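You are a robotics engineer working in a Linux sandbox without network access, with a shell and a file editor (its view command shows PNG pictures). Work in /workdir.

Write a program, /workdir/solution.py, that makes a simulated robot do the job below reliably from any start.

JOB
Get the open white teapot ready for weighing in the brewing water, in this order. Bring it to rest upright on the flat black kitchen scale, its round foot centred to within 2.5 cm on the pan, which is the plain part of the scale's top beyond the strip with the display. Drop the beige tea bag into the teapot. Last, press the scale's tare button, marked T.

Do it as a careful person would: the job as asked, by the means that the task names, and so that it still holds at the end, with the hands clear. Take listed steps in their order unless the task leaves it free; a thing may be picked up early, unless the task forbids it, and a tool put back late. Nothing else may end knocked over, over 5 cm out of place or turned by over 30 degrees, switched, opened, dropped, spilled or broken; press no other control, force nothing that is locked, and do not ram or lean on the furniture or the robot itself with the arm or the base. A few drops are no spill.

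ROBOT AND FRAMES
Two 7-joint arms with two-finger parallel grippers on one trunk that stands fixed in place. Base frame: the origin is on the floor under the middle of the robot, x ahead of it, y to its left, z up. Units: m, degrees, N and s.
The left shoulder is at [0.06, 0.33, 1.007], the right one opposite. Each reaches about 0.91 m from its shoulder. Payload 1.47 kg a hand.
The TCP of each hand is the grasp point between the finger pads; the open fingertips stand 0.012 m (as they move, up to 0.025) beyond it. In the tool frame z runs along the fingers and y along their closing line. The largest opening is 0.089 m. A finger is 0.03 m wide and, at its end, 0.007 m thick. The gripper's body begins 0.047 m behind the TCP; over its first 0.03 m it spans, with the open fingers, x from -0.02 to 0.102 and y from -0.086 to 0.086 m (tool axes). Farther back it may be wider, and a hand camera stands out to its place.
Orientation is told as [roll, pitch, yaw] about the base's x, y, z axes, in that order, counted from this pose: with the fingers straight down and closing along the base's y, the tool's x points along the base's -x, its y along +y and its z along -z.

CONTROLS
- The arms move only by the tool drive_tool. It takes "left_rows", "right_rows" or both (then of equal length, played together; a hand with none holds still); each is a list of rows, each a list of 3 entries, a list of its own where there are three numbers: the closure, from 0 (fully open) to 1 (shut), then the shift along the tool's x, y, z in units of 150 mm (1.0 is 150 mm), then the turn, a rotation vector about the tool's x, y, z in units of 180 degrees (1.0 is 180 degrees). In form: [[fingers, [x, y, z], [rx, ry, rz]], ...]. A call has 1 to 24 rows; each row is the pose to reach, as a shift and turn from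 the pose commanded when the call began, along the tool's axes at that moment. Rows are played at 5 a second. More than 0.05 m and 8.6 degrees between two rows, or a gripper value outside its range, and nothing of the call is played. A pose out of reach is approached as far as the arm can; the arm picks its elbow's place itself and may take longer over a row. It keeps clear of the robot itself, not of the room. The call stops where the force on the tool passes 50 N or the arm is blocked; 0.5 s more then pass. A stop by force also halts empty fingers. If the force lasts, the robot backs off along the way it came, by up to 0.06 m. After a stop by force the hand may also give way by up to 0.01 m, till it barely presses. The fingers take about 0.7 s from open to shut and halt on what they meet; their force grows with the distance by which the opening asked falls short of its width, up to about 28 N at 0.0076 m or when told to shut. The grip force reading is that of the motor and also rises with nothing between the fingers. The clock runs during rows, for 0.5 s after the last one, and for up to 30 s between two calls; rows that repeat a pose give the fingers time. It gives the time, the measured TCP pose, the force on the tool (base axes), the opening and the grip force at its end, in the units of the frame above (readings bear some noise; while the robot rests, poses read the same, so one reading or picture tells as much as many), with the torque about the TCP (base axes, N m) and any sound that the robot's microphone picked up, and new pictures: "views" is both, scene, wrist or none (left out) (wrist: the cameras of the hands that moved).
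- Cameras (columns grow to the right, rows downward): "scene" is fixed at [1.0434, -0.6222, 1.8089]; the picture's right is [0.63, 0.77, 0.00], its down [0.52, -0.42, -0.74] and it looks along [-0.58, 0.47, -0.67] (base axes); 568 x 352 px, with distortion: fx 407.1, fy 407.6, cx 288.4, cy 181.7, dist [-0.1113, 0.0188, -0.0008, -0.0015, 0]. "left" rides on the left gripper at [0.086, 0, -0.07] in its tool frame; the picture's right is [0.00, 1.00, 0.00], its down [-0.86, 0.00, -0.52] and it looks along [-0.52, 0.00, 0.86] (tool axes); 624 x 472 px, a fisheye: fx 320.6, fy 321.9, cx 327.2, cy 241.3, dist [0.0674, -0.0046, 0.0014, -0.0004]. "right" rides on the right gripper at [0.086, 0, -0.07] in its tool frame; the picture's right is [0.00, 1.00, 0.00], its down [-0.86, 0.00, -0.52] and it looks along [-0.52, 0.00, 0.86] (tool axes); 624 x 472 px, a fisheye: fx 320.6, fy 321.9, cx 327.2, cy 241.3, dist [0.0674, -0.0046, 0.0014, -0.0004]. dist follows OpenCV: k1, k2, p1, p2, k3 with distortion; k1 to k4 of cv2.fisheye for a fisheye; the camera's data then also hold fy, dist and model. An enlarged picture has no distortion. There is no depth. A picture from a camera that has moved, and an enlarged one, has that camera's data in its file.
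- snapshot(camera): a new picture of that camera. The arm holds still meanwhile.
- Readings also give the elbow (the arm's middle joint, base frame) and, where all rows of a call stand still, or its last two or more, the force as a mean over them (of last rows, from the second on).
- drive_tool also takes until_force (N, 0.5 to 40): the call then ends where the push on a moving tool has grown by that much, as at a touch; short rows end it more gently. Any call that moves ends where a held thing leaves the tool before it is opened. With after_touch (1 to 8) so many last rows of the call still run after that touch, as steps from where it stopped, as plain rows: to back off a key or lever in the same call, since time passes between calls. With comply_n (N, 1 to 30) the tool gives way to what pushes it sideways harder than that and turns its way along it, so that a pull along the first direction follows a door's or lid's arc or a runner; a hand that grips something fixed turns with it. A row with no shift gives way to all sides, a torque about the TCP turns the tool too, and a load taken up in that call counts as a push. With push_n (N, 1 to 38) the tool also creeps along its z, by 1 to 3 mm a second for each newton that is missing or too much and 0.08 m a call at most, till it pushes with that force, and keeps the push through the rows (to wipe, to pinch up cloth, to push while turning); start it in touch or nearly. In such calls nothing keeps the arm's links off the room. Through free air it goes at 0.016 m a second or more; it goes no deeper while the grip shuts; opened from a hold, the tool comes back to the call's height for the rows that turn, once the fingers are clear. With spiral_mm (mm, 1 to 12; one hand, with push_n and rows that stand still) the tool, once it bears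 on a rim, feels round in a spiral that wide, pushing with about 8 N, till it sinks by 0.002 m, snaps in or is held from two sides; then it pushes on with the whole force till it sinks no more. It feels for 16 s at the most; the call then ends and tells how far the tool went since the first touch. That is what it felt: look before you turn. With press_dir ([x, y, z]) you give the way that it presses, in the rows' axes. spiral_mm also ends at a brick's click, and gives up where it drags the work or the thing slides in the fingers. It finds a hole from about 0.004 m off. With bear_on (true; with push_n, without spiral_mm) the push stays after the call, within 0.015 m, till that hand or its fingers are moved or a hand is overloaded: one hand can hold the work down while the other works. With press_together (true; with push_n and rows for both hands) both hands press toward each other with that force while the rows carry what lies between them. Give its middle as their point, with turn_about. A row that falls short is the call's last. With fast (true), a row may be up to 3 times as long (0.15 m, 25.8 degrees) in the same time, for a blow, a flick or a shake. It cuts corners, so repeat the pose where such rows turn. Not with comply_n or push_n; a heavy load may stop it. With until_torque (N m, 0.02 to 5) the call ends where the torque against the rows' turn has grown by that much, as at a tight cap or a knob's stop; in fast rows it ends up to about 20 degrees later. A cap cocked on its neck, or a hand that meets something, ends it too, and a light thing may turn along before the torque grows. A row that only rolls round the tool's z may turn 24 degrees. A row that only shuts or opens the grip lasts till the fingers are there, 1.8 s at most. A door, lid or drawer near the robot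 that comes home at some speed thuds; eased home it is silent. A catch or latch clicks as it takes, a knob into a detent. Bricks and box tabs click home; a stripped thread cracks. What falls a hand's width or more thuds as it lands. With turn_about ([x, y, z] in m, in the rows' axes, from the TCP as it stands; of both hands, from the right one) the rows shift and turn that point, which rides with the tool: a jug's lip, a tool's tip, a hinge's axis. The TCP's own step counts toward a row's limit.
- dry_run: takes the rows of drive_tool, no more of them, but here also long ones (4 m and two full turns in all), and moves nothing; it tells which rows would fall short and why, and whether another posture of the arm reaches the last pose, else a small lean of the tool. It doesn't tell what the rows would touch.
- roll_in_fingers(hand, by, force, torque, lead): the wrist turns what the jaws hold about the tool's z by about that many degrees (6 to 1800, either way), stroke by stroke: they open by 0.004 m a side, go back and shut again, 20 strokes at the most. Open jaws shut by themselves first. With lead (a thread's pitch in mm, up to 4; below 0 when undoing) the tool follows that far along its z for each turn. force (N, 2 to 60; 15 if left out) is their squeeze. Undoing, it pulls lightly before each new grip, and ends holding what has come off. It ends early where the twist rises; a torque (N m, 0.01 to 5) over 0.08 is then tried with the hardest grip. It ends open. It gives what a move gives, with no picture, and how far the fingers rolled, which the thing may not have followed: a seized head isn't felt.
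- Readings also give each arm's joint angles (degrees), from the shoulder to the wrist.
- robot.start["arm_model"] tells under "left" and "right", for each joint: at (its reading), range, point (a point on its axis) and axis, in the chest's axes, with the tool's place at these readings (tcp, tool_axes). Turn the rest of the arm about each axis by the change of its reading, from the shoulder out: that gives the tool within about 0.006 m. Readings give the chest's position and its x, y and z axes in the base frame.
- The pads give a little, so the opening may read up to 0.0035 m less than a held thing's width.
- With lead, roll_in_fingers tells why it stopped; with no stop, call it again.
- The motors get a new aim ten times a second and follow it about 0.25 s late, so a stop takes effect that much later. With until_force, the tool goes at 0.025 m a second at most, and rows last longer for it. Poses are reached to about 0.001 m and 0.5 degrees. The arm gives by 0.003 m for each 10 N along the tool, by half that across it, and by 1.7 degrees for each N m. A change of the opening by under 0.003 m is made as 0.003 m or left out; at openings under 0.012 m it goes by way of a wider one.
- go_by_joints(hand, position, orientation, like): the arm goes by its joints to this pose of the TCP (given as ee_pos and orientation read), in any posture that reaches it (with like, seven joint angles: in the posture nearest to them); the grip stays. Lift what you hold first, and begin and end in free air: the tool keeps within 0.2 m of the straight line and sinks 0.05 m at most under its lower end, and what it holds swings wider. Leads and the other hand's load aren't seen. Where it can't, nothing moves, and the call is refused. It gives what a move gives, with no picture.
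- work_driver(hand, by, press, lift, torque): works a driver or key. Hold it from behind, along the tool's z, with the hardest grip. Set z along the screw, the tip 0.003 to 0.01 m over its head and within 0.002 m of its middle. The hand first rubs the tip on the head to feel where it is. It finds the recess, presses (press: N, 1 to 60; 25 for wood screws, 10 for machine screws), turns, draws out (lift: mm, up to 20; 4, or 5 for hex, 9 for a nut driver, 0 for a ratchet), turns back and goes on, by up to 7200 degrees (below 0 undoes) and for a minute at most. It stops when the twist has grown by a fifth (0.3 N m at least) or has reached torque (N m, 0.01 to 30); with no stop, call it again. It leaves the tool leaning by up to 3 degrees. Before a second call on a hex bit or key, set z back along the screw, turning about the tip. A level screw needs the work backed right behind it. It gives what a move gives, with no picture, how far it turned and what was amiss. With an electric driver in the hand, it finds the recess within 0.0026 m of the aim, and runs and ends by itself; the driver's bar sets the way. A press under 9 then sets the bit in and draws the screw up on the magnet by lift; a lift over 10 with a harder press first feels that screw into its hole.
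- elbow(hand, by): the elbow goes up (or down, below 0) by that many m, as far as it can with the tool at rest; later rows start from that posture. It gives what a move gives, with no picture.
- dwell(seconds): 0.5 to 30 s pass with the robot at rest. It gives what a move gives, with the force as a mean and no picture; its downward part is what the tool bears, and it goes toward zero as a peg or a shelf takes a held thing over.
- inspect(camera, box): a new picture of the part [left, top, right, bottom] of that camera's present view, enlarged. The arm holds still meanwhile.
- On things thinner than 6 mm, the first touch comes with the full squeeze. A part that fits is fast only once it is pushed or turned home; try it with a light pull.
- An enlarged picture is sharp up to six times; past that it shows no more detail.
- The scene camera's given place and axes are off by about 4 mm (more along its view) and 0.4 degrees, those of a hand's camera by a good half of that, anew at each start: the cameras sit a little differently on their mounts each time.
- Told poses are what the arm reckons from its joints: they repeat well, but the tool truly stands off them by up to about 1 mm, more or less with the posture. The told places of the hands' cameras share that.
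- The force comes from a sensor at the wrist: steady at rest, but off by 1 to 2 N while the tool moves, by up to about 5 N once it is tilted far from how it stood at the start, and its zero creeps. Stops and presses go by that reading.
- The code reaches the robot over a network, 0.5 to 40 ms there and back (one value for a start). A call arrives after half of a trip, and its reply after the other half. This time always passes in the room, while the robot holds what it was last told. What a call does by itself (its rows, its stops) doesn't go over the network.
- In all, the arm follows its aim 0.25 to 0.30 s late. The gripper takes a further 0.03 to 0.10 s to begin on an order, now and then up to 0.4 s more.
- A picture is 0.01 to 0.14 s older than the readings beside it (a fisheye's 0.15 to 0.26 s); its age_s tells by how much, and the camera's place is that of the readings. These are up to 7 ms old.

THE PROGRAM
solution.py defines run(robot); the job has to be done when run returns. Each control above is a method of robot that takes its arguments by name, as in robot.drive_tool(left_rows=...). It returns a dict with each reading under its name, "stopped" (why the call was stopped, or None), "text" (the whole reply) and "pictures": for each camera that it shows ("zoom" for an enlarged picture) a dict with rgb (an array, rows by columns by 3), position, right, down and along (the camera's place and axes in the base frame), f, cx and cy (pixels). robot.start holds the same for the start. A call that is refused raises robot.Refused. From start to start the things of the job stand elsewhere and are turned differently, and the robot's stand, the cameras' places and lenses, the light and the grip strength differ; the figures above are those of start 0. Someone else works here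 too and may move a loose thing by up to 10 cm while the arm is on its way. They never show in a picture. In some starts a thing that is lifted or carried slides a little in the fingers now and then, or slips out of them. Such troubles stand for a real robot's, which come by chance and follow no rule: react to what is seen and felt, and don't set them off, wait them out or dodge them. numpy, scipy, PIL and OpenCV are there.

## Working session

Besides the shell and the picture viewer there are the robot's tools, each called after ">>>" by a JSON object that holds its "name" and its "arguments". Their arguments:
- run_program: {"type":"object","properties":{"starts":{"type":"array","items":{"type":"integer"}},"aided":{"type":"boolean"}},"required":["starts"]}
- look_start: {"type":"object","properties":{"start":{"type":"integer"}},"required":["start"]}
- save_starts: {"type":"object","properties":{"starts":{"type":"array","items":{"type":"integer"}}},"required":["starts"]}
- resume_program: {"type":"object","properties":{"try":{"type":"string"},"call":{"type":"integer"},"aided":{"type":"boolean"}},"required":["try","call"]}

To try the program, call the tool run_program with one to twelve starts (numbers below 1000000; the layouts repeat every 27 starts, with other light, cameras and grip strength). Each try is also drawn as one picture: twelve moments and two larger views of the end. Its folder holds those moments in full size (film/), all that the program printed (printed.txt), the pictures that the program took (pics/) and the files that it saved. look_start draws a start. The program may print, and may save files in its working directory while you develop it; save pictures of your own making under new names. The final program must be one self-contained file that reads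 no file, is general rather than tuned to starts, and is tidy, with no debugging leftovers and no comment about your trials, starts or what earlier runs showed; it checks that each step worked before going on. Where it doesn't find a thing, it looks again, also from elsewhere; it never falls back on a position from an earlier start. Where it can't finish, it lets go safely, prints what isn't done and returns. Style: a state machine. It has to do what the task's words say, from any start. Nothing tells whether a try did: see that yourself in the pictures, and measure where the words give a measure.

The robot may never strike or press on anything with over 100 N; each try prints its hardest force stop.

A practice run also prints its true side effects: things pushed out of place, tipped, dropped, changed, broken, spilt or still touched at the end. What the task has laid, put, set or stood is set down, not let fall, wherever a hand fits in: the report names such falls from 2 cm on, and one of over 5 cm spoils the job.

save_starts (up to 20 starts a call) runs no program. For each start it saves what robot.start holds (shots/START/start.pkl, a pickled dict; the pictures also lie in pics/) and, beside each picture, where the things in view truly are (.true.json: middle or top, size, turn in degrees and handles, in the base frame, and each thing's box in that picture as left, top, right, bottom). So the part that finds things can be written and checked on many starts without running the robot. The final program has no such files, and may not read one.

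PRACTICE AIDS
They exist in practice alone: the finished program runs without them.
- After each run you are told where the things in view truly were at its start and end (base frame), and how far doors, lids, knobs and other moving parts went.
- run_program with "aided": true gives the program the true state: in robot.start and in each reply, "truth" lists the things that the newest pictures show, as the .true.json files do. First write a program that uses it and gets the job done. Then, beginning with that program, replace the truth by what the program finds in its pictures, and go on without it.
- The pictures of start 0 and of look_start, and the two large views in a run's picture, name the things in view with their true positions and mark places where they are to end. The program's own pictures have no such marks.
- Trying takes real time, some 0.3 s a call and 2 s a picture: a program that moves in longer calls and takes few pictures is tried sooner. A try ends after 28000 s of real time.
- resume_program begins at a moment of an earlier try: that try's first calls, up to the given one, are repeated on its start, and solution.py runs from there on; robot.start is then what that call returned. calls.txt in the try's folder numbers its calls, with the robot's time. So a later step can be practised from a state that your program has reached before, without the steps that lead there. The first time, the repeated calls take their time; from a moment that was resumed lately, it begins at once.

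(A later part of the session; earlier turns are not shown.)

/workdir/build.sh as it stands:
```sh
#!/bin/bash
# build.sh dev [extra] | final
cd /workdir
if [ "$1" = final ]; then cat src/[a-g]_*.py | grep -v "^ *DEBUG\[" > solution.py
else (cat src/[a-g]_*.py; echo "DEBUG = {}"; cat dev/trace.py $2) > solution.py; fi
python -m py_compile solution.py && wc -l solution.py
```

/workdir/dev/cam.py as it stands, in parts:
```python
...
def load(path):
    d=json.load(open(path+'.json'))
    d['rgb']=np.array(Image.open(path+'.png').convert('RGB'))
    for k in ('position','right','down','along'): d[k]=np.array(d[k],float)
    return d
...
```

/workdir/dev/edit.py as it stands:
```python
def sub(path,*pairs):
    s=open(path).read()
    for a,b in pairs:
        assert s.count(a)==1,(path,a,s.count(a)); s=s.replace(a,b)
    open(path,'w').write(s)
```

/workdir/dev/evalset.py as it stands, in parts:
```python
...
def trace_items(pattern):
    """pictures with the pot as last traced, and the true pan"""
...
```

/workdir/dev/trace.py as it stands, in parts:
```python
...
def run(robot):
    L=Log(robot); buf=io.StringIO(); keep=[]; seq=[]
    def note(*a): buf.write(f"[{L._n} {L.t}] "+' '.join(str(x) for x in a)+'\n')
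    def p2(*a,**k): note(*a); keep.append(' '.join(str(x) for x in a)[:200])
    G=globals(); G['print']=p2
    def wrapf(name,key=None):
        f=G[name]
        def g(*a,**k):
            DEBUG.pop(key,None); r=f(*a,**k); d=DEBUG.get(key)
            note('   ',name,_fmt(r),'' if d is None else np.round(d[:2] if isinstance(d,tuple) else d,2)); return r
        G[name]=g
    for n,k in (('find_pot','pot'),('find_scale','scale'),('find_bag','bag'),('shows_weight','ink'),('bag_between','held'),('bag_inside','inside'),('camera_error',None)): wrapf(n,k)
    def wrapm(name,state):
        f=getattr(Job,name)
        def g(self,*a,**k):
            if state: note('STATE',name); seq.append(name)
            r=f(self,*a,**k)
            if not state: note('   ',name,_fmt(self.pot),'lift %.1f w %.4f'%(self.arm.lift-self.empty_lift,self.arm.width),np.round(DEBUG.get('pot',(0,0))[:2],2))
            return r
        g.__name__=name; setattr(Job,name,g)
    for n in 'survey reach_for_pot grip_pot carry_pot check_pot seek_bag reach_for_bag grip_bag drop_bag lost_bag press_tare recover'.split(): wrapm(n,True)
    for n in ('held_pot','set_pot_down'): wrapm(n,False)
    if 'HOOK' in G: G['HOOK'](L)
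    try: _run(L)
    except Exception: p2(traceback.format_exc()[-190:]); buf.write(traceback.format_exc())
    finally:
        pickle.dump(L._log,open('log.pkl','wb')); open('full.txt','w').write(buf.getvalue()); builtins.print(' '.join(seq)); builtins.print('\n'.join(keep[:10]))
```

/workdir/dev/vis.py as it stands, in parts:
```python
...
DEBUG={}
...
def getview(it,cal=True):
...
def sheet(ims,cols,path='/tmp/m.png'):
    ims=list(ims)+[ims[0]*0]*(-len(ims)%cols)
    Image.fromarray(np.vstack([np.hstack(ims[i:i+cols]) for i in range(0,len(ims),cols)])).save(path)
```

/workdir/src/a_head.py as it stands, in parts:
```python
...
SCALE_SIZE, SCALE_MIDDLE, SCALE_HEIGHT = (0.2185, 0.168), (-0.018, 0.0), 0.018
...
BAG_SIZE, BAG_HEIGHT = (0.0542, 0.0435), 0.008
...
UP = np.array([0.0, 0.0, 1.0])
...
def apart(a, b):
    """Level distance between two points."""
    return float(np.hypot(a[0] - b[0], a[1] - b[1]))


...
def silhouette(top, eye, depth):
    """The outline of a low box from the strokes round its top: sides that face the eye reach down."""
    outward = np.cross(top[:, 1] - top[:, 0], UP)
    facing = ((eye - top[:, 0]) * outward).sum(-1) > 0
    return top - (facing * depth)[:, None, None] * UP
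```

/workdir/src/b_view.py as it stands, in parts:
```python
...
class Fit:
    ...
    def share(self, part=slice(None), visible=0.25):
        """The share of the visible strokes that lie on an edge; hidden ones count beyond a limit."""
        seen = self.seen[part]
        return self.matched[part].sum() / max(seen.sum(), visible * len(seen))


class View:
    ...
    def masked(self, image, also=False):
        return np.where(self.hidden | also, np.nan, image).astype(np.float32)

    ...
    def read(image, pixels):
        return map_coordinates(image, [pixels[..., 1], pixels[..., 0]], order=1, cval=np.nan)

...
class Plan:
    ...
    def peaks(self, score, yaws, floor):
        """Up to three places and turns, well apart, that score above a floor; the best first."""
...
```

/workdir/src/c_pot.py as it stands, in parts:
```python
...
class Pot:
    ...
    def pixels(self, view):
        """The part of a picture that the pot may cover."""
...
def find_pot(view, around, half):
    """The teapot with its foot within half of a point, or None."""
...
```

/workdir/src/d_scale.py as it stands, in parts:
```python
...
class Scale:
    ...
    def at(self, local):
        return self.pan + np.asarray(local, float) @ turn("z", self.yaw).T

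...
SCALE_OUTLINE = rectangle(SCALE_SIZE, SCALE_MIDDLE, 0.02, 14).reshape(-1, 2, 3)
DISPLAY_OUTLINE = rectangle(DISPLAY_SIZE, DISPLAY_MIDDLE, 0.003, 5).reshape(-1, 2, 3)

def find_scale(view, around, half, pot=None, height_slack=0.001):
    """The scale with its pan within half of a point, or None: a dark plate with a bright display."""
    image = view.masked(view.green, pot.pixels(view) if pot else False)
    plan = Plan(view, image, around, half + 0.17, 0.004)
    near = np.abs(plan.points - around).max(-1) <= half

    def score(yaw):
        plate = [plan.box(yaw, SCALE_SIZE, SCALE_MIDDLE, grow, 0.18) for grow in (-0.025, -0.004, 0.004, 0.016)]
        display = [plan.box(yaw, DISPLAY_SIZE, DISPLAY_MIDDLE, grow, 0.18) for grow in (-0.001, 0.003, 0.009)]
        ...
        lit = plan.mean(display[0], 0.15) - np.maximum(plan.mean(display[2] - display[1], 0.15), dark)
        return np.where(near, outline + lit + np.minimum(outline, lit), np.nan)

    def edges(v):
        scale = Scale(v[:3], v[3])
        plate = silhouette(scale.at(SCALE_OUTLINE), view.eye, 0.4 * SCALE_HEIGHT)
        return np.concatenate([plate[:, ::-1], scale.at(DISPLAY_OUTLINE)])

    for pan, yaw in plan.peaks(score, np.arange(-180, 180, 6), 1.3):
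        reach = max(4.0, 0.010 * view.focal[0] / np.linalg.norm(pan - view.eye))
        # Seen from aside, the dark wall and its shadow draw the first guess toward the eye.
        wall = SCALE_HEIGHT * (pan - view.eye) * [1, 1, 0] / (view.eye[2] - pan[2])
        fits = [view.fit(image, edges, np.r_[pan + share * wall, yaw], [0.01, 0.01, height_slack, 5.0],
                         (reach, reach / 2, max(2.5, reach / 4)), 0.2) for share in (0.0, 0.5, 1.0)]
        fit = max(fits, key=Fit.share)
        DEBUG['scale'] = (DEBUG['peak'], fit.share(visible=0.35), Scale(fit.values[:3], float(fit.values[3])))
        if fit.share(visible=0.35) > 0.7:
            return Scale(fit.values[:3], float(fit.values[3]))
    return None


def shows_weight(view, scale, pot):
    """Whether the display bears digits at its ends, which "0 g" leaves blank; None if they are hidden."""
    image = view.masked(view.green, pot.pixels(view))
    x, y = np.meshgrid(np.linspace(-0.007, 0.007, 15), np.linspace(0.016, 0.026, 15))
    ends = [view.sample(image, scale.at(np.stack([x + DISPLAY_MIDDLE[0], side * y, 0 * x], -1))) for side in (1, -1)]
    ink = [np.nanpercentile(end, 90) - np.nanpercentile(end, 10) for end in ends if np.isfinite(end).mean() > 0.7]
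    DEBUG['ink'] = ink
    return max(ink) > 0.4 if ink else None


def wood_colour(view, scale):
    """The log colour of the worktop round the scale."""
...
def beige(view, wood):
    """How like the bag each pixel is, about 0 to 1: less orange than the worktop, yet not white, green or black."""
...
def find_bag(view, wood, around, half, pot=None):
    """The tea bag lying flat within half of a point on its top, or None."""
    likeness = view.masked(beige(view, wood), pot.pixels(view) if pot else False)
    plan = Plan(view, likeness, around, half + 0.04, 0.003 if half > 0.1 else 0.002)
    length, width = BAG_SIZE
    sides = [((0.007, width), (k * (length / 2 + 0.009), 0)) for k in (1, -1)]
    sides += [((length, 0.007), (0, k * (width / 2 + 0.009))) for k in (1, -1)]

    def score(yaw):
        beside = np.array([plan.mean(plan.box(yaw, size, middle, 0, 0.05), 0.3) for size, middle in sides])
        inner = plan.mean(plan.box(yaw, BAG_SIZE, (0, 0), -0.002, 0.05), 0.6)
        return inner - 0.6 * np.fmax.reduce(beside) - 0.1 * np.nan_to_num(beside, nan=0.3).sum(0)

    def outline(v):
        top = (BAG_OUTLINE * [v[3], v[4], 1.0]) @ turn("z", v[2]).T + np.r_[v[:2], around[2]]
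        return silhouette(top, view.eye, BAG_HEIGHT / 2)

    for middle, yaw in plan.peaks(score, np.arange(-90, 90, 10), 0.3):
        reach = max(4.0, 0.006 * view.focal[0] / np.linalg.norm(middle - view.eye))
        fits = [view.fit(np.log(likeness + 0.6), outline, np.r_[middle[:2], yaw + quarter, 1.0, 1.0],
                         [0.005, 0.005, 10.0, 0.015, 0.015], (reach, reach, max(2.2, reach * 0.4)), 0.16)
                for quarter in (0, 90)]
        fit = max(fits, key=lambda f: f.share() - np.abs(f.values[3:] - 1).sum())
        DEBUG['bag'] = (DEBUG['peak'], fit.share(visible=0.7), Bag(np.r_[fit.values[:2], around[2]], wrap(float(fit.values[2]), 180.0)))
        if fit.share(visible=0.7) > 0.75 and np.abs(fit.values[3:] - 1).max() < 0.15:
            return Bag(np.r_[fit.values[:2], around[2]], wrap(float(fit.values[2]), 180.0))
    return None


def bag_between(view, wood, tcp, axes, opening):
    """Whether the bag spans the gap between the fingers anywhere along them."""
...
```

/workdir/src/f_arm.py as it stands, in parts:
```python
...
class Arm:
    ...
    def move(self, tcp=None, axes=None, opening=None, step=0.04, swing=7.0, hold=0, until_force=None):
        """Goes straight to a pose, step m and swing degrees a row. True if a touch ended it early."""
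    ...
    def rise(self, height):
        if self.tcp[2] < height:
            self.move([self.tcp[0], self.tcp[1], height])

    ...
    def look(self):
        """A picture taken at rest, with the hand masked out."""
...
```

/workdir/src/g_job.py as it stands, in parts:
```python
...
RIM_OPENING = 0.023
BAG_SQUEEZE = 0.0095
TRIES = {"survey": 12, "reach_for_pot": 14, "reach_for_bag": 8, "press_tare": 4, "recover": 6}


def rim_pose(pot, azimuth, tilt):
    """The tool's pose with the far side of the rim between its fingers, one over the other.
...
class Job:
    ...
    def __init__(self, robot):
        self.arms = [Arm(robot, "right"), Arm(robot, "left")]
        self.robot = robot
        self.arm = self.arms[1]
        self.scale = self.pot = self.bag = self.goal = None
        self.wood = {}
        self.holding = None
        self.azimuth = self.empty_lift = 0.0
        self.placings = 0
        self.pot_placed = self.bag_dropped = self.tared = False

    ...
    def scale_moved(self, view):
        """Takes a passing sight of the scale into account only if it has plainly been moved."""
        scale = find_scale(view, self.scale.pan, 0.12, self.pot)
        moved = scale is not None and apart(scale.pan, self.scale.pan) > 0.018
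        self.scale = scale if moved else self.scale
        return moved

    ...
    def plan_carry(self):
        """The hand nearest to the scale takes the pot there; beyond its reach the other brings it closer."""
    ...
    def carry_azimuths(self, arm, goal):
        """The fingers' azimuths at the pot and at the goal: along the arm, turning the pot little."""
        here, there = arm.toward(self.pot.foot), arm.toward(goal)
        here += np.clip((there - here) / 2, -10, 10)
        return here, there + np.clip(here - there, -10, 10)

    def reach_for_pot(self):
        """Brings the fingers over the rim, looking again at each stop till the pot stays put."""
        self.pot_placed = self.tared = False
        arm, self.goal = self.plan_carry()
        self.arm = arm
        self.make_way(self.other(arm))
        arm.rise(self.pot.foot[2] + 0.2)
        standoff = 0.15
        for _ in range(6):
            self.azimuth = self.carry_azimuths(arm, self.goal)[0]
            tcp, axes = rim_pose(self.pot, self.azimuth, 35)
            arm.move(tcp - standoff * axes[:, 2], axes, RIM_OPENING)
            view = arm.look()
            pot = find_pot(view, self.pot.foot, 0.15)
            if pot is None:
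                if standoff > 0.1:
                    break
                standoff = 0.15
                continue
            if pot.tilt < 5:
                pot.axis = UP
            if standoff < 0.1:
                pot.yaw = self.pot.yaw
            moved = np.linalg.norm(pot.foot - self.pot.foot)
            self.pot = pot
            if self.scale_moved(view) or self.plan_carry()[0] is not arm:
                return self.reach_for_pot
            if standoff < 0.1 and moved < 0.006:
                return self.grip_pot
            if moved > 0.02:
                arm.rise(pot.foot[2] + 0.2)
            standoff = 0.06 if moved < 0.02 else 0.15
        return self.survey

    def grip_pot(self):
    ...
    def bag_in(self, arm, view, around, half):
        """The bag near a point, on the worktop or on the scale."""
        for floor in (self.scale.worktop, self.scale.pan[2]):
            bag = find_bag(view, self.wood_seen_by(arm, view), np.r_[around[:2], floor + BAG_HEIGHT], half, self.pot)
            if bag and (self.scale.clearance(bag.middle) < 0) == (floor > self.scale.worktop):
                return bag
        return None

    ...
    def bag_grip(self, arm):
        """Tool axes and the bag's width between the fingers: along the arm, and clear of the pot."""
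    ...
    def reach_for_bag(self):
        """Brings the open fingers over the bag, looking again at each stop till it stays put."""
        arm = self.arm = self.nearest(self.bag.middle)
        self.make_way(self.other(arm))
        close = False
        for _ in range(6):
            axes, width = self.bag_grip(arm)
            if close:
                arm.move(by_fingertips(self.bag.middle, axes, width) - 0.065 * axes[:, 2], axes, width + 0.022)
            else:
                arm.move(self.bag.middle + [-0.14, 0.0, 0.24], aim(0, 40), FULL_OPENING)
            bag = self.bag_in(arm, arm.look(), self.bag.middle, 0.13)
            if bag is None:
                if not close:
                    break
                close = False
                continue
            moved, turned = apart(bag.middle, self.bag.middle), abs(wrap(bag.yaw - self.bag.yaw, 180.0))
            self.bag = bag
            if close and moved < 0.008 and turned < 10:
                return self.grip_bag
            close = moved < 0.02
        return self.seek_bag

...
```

```bash
cd /workdir && python - <<'EOF'
import sys; sys.path.insert(0,'dev')
from edit import sub
s=open('src/d_scale.py').read()
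a=s.index("    def edges(v):"); b=s.index("def shows_weight")
s=s[:a]+'''    for pan, yaw in plan.peaks(score, np.arange(-180, 180, 6), 1.3):
        # Seen from aside, the dark wall and its shadow draw the first guess toward the eye.
        wall = SCALE_HEIGHT * (pan - view.eye) * [1, 1, 0] / (view.eye[2] - pan[2])
        scale = fit_scale(view, [Scale(pan + share * wall, yaw) for share in (0.0, 0.5, 1.0)], pot, height_slack)
        if scale:
            return scale
    return None


'''+s[b:]
s=s.replace('''def find_scale(view''','''def fit_scale(view, guesses, pot, height_slack=0.001):
    """The scale that lies near one of some guesses, or None."""
    image = view.masked(view.green, pot.pixels(view) if pot else False)
    reach = max(4.0, 0.010 * view.focal[0] / np.linalg.norm(guesses[0].pan - view.eye))

    def edges(v):
        scale = Scale(v[:3], v[3])
        plate = silhouette(scale.at(SCALE_OUTLINE), view.eye, SCALE_HEIGHT / 3)
        return np.concatenate([plate[:, ::-1], scale.at(DISPLAY_OUTLINE)])

    fit = max((view.fit(image, edges, np.r_[guess.pan, guess.yaw], [0.01, 0.01, height_slack, 5.0],
                        (reach, reach / 2, max(2.5, reach / 4)), 0.2) for guess in guesses), key=Fit.share)
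    DEBUG['scale'] = (DEBUG.get('peak', 0), fit.share(visible=0.35), Scale(fit.values[:3], float(fit.values[3])))
    return Scale(fit.values[:3], float(fit.values[3])) if fit.share(visible=0.35) > 0.7 else None


def find_scale(view''')
open('src/d_scale.py','w').write(s)
sub('src/g_job.py',
('''        scale = find_scale(view, self.scale.pan, 0.12, self.pot)
        moved = scale is not None and apart(scale.pan, self.scale.pan) > 0.018
''','''        scale = fit_scale(view, [self.scale], self.pot) or find_scale(view, self.scale.pan, 0.12, self.pot)
        moved = scale is not None and apart(scale.pan, self.scale.pan) > 0.02
'''),
('''        standoff = 0.15
        for _ in range(6):
            self.azimuth = self.carry_azimuths(arm, self.goal)[0]
            tcp, axes = rim_pose(self.pot, self.azimuth, 35)
            arm.move(tcp - standoff * axes[:, 2], axes, RIM_OPENING)
            view = arm.look()
            pot = find_pot(view, self.pot.foot, 0.15)
            if pot is None:
                if standoff > 0.1:
                    break
                standoff = 0.15
                continue
            if pot.tilt < 5:
                pot.axis = UP
            if standoff < 0.1:
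                pot.yaw = self.pot.yaw
            moved = np.linalg.norm(pot.foot - self.pot.foot)
            self.pot = pot
            if self.scale_moved(view) or self.plan_carry()[0] is not arm:
                return self.reach_for_pot
            if standoff < 0.1 and moved < 0.006:
                return self.grip_pot
            if moved > 0.02:
                arm.rise(pot.foot[2] + 0.2)
            standoff = 0.06 if moved < 0.02 else 0.15
        return self.survey
''','''        close = missed = False
        for _ in range(7):
            self.azimuth = self.carry_azimuths(arm, self.goal)[0]
            tcp, axes = rim_pose(self.pot, self.azimuth, 35)
            arm.move(tcp - (0.06 if close else 0.15) * axes[:, 2], axes, RIM_OPENING)
            view = arm.look()
            pot = find_pot(view, self.pot.foot, 0.15)
            if pot is None:
                if not close or missed:
                    return self.grip_pot if close else self.survey
                close, missed = False, True
                continue
            moved = np.linalg.norm(pot.foot - self.pot.foot)
            self.pot = Pot(pot.foot, UP if pot.tilt < 5 else pot.axis, self.pot.yaw if close else pot.yaw)
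            if self.scale_moved(view) or self.plan_carry()[0] is not arm:
                return self.reach_for_pot
            if close and moved < 0.006:
                return self.grip_pot
            close, missed = moved < 0.02, missed and moved < 0.006
            if not close:
                arm.rise(pot.foot[2] + 0.2)
        return self.survey
'''),
('''        close = False
        for _ in range(6):
            axes, width = self.bag_grip(arm)''','''        close = missed = False
        for _ in range(7):
            axes, width = self.bag_grip(arm)'''),
('''                if not close:
                    break
                close = False
                continue
''','''                if not close or missed:
                    return self.grip_bag if close else self.seek_bag
                close, missed = False, True
                continue
'''),
('''            close = moved < 0.02
        return self.seek_bag''','''            close, missed = moved < 0.02, missed and moved < 0.008
        return self.seek_bag'''),
('''reach_for_pot


    def goal_swing''','''reach_for_pot

    def goal_swing'''),
)
sub('dev/trace.py',("('find_scale','scale'),","('find_scale','scale'),('fit_scale','scale'),"))
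EOF
cat > /tmp/v4.py <<'EOF'
exec(open('/workdir/dev/evalset.py').read())
seen=Counter(); W={}
for it in trace_items(sys.argv[1]):
    if 'find_bag' not in it['what']: continue
    k=it['run']; seen[k]+=1
    if seen[k]>9: continue
    v=getview(it); DEBUG.pop('bag',0)
    W.setdefault((k,it['cam']),wood_colour(v,Scale(it['pan'],-2)))
    tb=it['pan']+[-0.078,0.19,-0.010]
    b=find_bag(v,W[k,it['cam']],tb+[0.02,-0.03,0],0.13,it['pot'])
    print(it['run'],it['call'],'d %.2f'%np.linalg.norm(v.eye-tb),None if b is None else (np.round((b.middle-tb)*1000,1).tolist(),round(b.yaw,1)),np.round(DEBUG.get('bag',(0,0))[:2],2))
EOF
python /tmp/v4.py 'runs/016_*'
```

```text
016_start12 77 d 0.43 ([-0.0, -1.3, 0.0], 19.5) [0.89 1.  ]
016_start12 81 d 0.37 ([-0.0, -1.1, 0.0], 19.4) [0.88 1.  ]
016_start12 84 d 0.18 ([-1.6, -1.4, 0.0], 21.5) [0.68 0.92]
016_start12 87 d 0.37 ([-0.5, -1.2, 0.0], 19.3) [0.88 0.95]
016_start12 90 d 0.18 ([-0.4, -0.7, 0.0], 21.2) [0.69 0.88]
016_start12 93 d 0.37 ([-0.3, -1.3, 0.0], 19.5) [0.85 1.  ]
016_start12 96 d 0.18 ([0.7, -1.3, 0.0], 25.3) [0.66 0.85]
016_start12 100 d 0.43 ([0.0, -1.2, 0.0], 19.8) [0.91 1.  ]
016_start12 104 d 0.37 ([-0.3, -1.2, 0.0], 20.0) [0.83 1.  ]
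016_start14 46 d 0.44 ([-2.2, -0.3, 0.0], 19.7) [0.91 1.  ]
016_start14 50 d 0.37 ([-2.2, -0.1, 0.0], 20.1) [0.9 1. ]
016_start14 53 d 0.19 ([-1.4, -0.7, 0.0], 20.1) [0.82 1.  ]
016_start15 108 d 0.43 ([0.1, 1.0, 0.0], 19.8) [0.94 1.  ]
016_start15 112 d 0.37 ([-0.6, 0.9, 0.0], 19.8) [0.91 1.  ]
016_start15 115 d 0.18 ([-0.8, 0.6, 0.0], 20.6) [0.78 0.95]
016_start16 263 d 0.43 ([0.1, 0.1, 0.0], 19.8) [0.92 1.  ]
016_start16 267 d 0.36 ([-0.2, 0.7, 0.0], 19.8) [0.9 1. ]
016_start16 270 d 0.18 ([-1.0, -0.4, 0.0], 19.8) [0.93 1.  ]
016_start16 273 d 0.37 ([-0.2, 0.5, 0.0], 20.0) [0.89 1.  ]
016_start16 276 d 0.18 ([-0.8, 0.0, 0.0], 19.8) [0.9 1. ]
016_start17 79 d 0.42 ([-1.1, 1.0, 0.0], 20.1) [0.9 1. ]
016_start17 83 d 0.37 ([-1.2, 1.2, 0.0], 19.7) [0.9 1. ]
016_start17 86 d 0.19 ([-1.5, -0.5, 0.0], 21.6) [0.65 0.9 ]
016_start17 89 d 0.37 ([-1.4, 1.4, 0.0], 19.9) [0.91 1.  ]
016_start17 92 d 0.19 ([-1.8, 0.3, 0.0], 21.1) [0.68 0.98]
016_start17 95 d 0.37 ([-1.4, 1.0, 0.0], 20.0) [0.9 1. ]
016_start17 98 d 0.19 ([-1.9, -0.1, 0.0], 21.1) [0.66 0.92]
016_start17 102 d 0.42 ([-0.8, 1.0, 0.0], 19.9) [0.9 1. ]
016_start17 106 d 0.37 ([-1.4, 1.1, 0.0], 20.0) [0.88 1.  ]
016_start18 46 d 0.43 ([-2.4, 1.6, 0.0], 20.1) [0.95 1.  ]
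016_start18 50 d 0.37 ([-2.9, 1.5, 0.0], 19.8) [0.89 0.98]
016_start18 53 d 0.18 ([-1.9, 0.0, 0.0], 20.2) [0.79 0.88]
016_start19 77 d 0.41 ([-1.3, 0.3, 0.0], 20.1) [0.91 1.  ]
016_start19 81 d 0.37 ([-1.7, 0.3, 0.0], 19.9) [0.88 1.  ]
016_start19 84 d 0.18 ([-1.1, -0.6, 0.0], 19.8) [0.83 1.  ]
016_start20 46 d 0.42 ([-1.7, 0.9, 0.0], 19.6) [0.9 1. ]
016_start20 50 d 0.37 ([-1.0, 1.2, 0.0], 19.8) [0.89 1.  ]
016_start20 53 d 0.19 ([-1.0, 0.7, 0.0], 20.8) [0.73 1.  ]
```

```bash
cd /workdir && cat > /tmp/v5.py <<'EOF'
exec(open('/workdir/dev/evalset.py').read())
W={}; ims=[]
want={('016_start12',96),('016_start17',86),('016_start18',53),('016_start16',270)}
for it in trace_items('runs/016_*'):
    if 'find_bag' not in it['what']: continue
    k=it['run']
    if (k,it['cam']) in W and (k,it['call']) not in want: continue
    v=getview(it)
    W.setdefault((k,it['cam']),wood_colour(v,Scale(it['pan'],-2)))
    if (k,it['call']) in want:
        lk=beige(v,W[k,it['cam']])
        ims.append(np.vstack([v.rgb[100:400,130:530],np.repeat((np.clip(lk/1.2,0,1)*255).astype(np.uint8)[100:400,130:530,None],3,2)]))
sheet(ims,4)
EOF
python /tmp/v5.py
```

```text
(no output)
```

View /tmp/m.png

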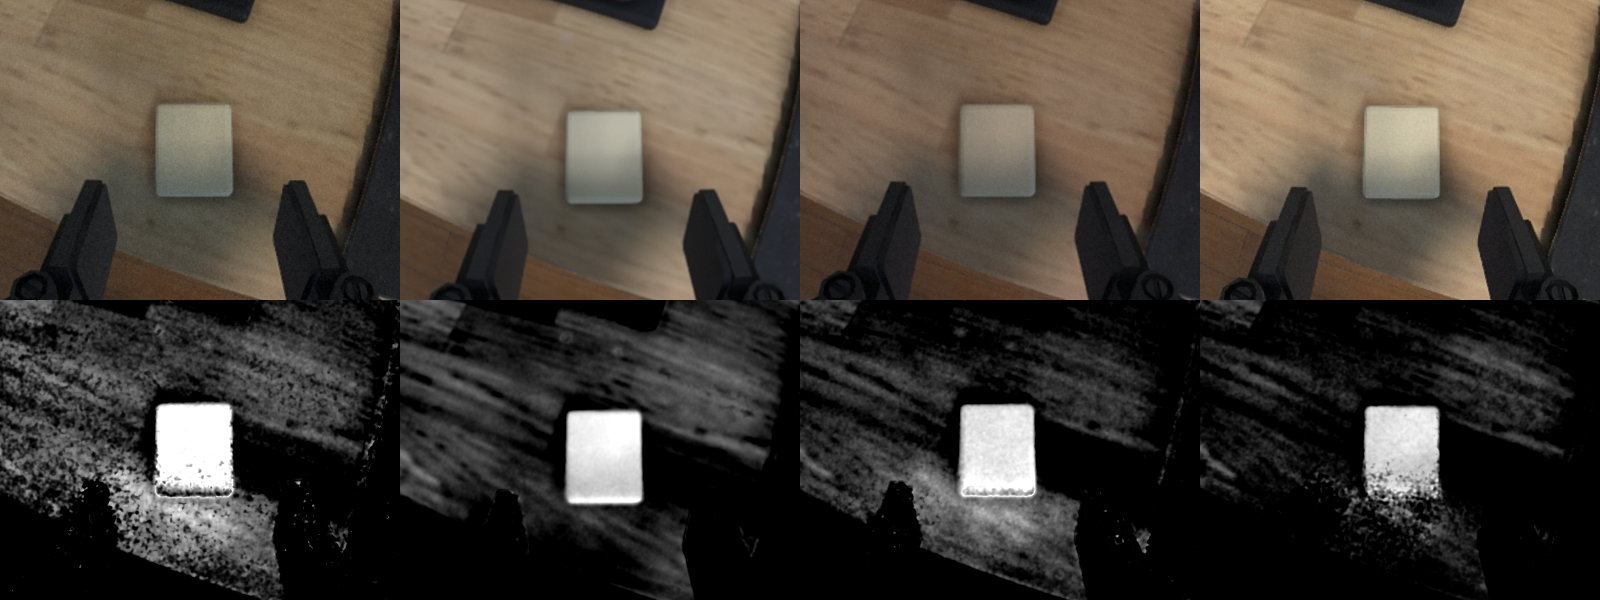

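```bash
cd /workdir && python - <<'EOF'
import sys; sys.path.insert(0,'dev')
from edit import sub
sub('src/d_scale.py',
("view.fit(np.log(likeness + 0.6), outline,","view.fit(image, outline,"),
("    length, width = BAG_SIZE\n","    image = view.blue + 0.3 * likeness\n    length, width = BAG_SIZE\n"))
EOF
python /tmp/v4.py 'runs/016_*'; grep -h "bag_between\|bag_inside True\|shows_weight" runs/01[456]_*/full.txt | awk '{print $3,$4,$5,$6}' | sort | uniq -c | awk '{printf "%s %s %s %s; ",$2,$3,$4,$5}'
```

```text
016_start12 77 d 0.43 ([0.3, -1.3, 0.0], 19.8) [0.89 1.  ]
016_start12 81 d 0.37 ([0.1, -1.3, 0.0], 19.9) [0.88 1.  ]
016_start12 84 d 0.18 ([-1.5, -1.3, 0.0], 20.9) [0.68 0.9 ]
016_start12 87 d 0.37 ([-0.4, -1.4, 0.0], 19.7) [0.88 1.  ]
016_start12 90 d 0.18 ([-1.8, -1.1, 0.0], 20.8) [0.69 0.95]
016_start12 93 d 0.37 ([-0.3, -1.3, 0.0], 19.5) [0.85 1.  ]
016_start12 96 d 0.18 ([-1.5, -1.4, 0.0], 20.7) [0.66 0.95]
016_start12 100 d 0.43 ([0.3, -1.1, 0.0], 20.0) [0.91 1.  ]
016_start12 104 d 0.37 ([0.0, -1.2, 0.0], 20.1) [0.83 1.  ]
016_start14 46 d 0.44 ([-2.2, -0.3, 0.0], 19.7) [0.91 1.  ]
016_start14 50 d 0.37 ([-2.0, -0.2, 0.0], 20.1) [0.9 1. ]
016_start14 53 d 0.19 ([-1.4, -0.8, 0.0], 20.1) [0.82 1.  ]
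016_start15 108 d 0.43 ([-0.0, 1.0, 0.0], 20.4) [0.94 1.  ]
016_start15 112 d 0.37 ([-0.4, 0.8, 0.0], 20.3) [0.91 1.  ]
016_start15 115 d 0.18 ([-1.0, 0.6, 0.0], 20.5) [0.78 1.  ]
016_start16 263 d 0.43 ([0.2, 0.0, 0.0], 20.0) [0.92 1.  ]
016_start16 267 d 0.36 ([-0.2, 0.5, 0.0], 19.8) [0.9 1. ]
016_start16 270 d 0.18 ([-0.9, -0.3, 0.0], 19.5) [0.93 1.  ]
016_start16 273 d 0.37 ([-0.2, 0.3, 0.0], 20.1) [0.89 1.  ]
016_start16 276 d 0.18 ([-0.8, -0.1, 0.0], 20.2) [0.9 1. ]
016_start17 79 d 0.42 ([-1.0, 1.0, 0.0], 20.2) [0.9 1. ]
016_start17 83 d 0.37 ([-1.2, 1.1, 0.0], 20.1) [0.9 1. ]
016_start17 86 d 0.19 ([-1.3, -0.2, 0.0], 20.7) [0.65 1.  ]
016_start17 89 d 0.37 ([-1.4, 1.3, 0.0], 20.1) [0.91 1.  ]
016_start17 92 d 0.19 ([-1.8, 0.4, 0.0], 20.8) [0.68 1.  ]
016_start17 95 d 0.37 ([-1.5, 0.8, 0.0], 20.1) [0.9 1. ]
016_start17 98 d 0.19 ([-1.7, -0.0, 0.0], 21.0) [0.66 1.  ]
016_start17 102 d 0.42 ([-0.7, 1.0, 0.0], 20.2) [0.9 1. ]
016_start17 106 d 0.37 ([-1.3, 1.1, 0.0], 20.7) [0.88 1.  ]
016_start18 46 d 0.43 ([-2.3, 1.7, 0.0], 20.5) [0.95 1.  ]
016_start18 50 d 0.37 ([-2.8, 1.4, 0.0], 20.1) [0.89 1.  ]
016_start18 53 d 0.18 ([-1.8, 0.2, 0.0], 20.1) [0.79 1.  ]
016_start19 77 d 0.41 ([-1.3, 0.3, 0.0], 20.6) [0.91 1.  ]
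016_start19 81 d 0.37 ([-1.5, 0.2, 0.0], 20.4) [0.88 1.  ]
016_start19 84 d 0.18 ([-1.1, -0.6, 0.0], 19.8) [0.83 1.  ]
016_start20 46 d 0.42 ([-1.5, 1.0, 0.0], 19.7) [0.9 1. ]
016_start20 50 d 0.37 ([-1.0, 1.0, 0.0], 20.7) [0.89 1.  ]
016_start20 53 d 0.19 ([-1.1, 0.8, 0.0], 20.5) [0.73 1.  ]
bag_between True 0.59 ; bag_between True 0.76 ; bag_between True 0.83 ; bag_between True 0.84 ; bag_between True 0.87 ; bag_between True 0.88 ; bag_between True 0.89 ; bag_between True 0.9 ; bag_between True 0.92 ; bag_between True 0.93 ; bag_between True 0.95 ; bag_between True 0.98 ; bag_between True 1.01 ; bag_between True 1.06 ; bag_inside True 0.14 ; bag_inside True 0.18 ; bag_inside True 0.22 ; bag_inside True 0.23 ; bag_inside True 0.24 ; bag_inside True 0.26 ; bag_inside True 0.27 ; bag_inside True 0.28 ; shows_weight False [0.02] ; shows_weight False [0.03] ; shows_weight False [0.04] ; shows_weight False [0.05] ; shows_weight False [0.06] ; shows_weight False [0.31 0.06]; shows_weight True [0.65] ; shows_weight True [0.77 0.73]; shows_weight True [0.78] ; shows_weight True [0.89] ; shows_weight True [0.91] ; shows_weight True [0.93] ; shows_weight True [1.12] ; shows_weight True [1.21] ; 
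```

```bash
cd /workdir && python - <<'EOF'
import pickle,re,glob
for r in sorted(glob.glob('runs/016_*')):
    txt=open(r+'/full.txt').read(); L=pickle.load(open(r+'/log.pkl','rb'))
    m=re.findall(r'\[(\d+) [\d.]+\] STATE grip_bag',txt)
    if not m: continue
    n=int(m[-1])
    print(r,[(round(L[k]['left_gripper_width']*1000,1),L[k]['left_grasp_force']) for k in range(n+1,n+17) if 'left_gripper_width' in L[k]])
EOF
```

```text
runs/016_start12 [(62.3, 0.1), (62.7, 0.2), (62.3, 0.0), (33.4, 0.3), (33.4, 0.4), (33.4, 0.4), (33.4, 0.2), (33.4, 0.6), (33.4, 0.4), (33.4, 0.2), (33.4, 0.6), (55.5, 0.1), (55.5, 0.0), (55.5, 0.0)]
runs/016_start14 [(62.6, 0.0), (62.6, 0.1), (62.6, 0.0), (33.9, 0.4), (33.9, 0.3), (33.6, 0.0), (33.6, 0.1), (33.6, 0.1), (33.6, 0.2), (33.6, 0.3), (33.6, 0.2), (55.6, 0.0), (55.6, 0.0), (55.6, 0.1)]
runs/016_start15 [(62.8, 0.0), (62.8, 0.3), (62.8, 0.2), (34.0, 0.6), (33.7, 0.0), (33.7, 0.3), (33.7, 0.3), (33.7, 0.0), (33.7, 0.2), (33.7, 0.0), (33.7, 0.3), (55.6, 0.1), (55.6, 0.1), (55.6, 0.0)]
runs/016_start16 [(62.8, 0.0), (62.8, 0.3), (62.8, 0.1), (34.0, 1.0), (34.0, 0.4), (34.0, 0.0), (34.0, 0.2), (34.0, 0.1), (34.0, 0.2), (34.0, 0.2), (34.0, 0.3), (55.6, 0.1), (56.0, 0.1), (56.0, 0.0)]
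runs/016_start18 [(63.6, 0.0), (63.6, 0.1), (63.6, 0.0), (33.5, 0.3), (33.5, 0.2), (33.5, 0.3), (33.5, 0.2), (33.5, 0.2), (33.5, 0.0), (33.5, 0.0), (33.5, 0.1), (55.6, 0.1), (55.6, 0.2), (55.6, 0.1)]
runs/016_start19 [(62.7, 0.1), (62.7, 0.2), (62.7, 0.2), (33.9, 0.2), (33.9, 0.5), (33.9, 0.3), (33.9, 0.5), (33.9, 0.1), (33.9, 0.2), (33.9, 0.1), (33.9, 0.2), (56.0, 0.0), (56.0, 0.0), (56.0, 0.0)]
runs/016_start20 [(62.8, 0.0), (62.8, 0.0), (62.8, 0.1), (34.0, 0.2), (34.0, 0.4), (33.5, 0.1), (33.5, 0.2), (33.5, 0.0), (33.5, 0.2), (33.5, 0.1), (33.5, 0.0), (55.5, 0.0), (55.5, 0.0), (55.5, 0.2)]
```

```bash
cd /workdir && python - <<'EOF'
import sys; sys.path.insert(0,'dev')
from edit import sub
sub('src/g_job.py',
('''        arm = self.arm
        return bag_between(view, self.wood[arm.name], arm.tcp, arm.axes, arm.width)
''','''        """In doubt the bag counts as held: it shows between the fingers, or else nowhere below."""
        arm = self.arm
        return (bag_between(view, self.wood[arm.name], arm.tcp, arm.axes, arm.width)
                or self.bag_in(arm, view, self.bag.middle, 0.2) is None)
'''))
EOF
./build.sh dev
```

```text
1188 solution.py
```

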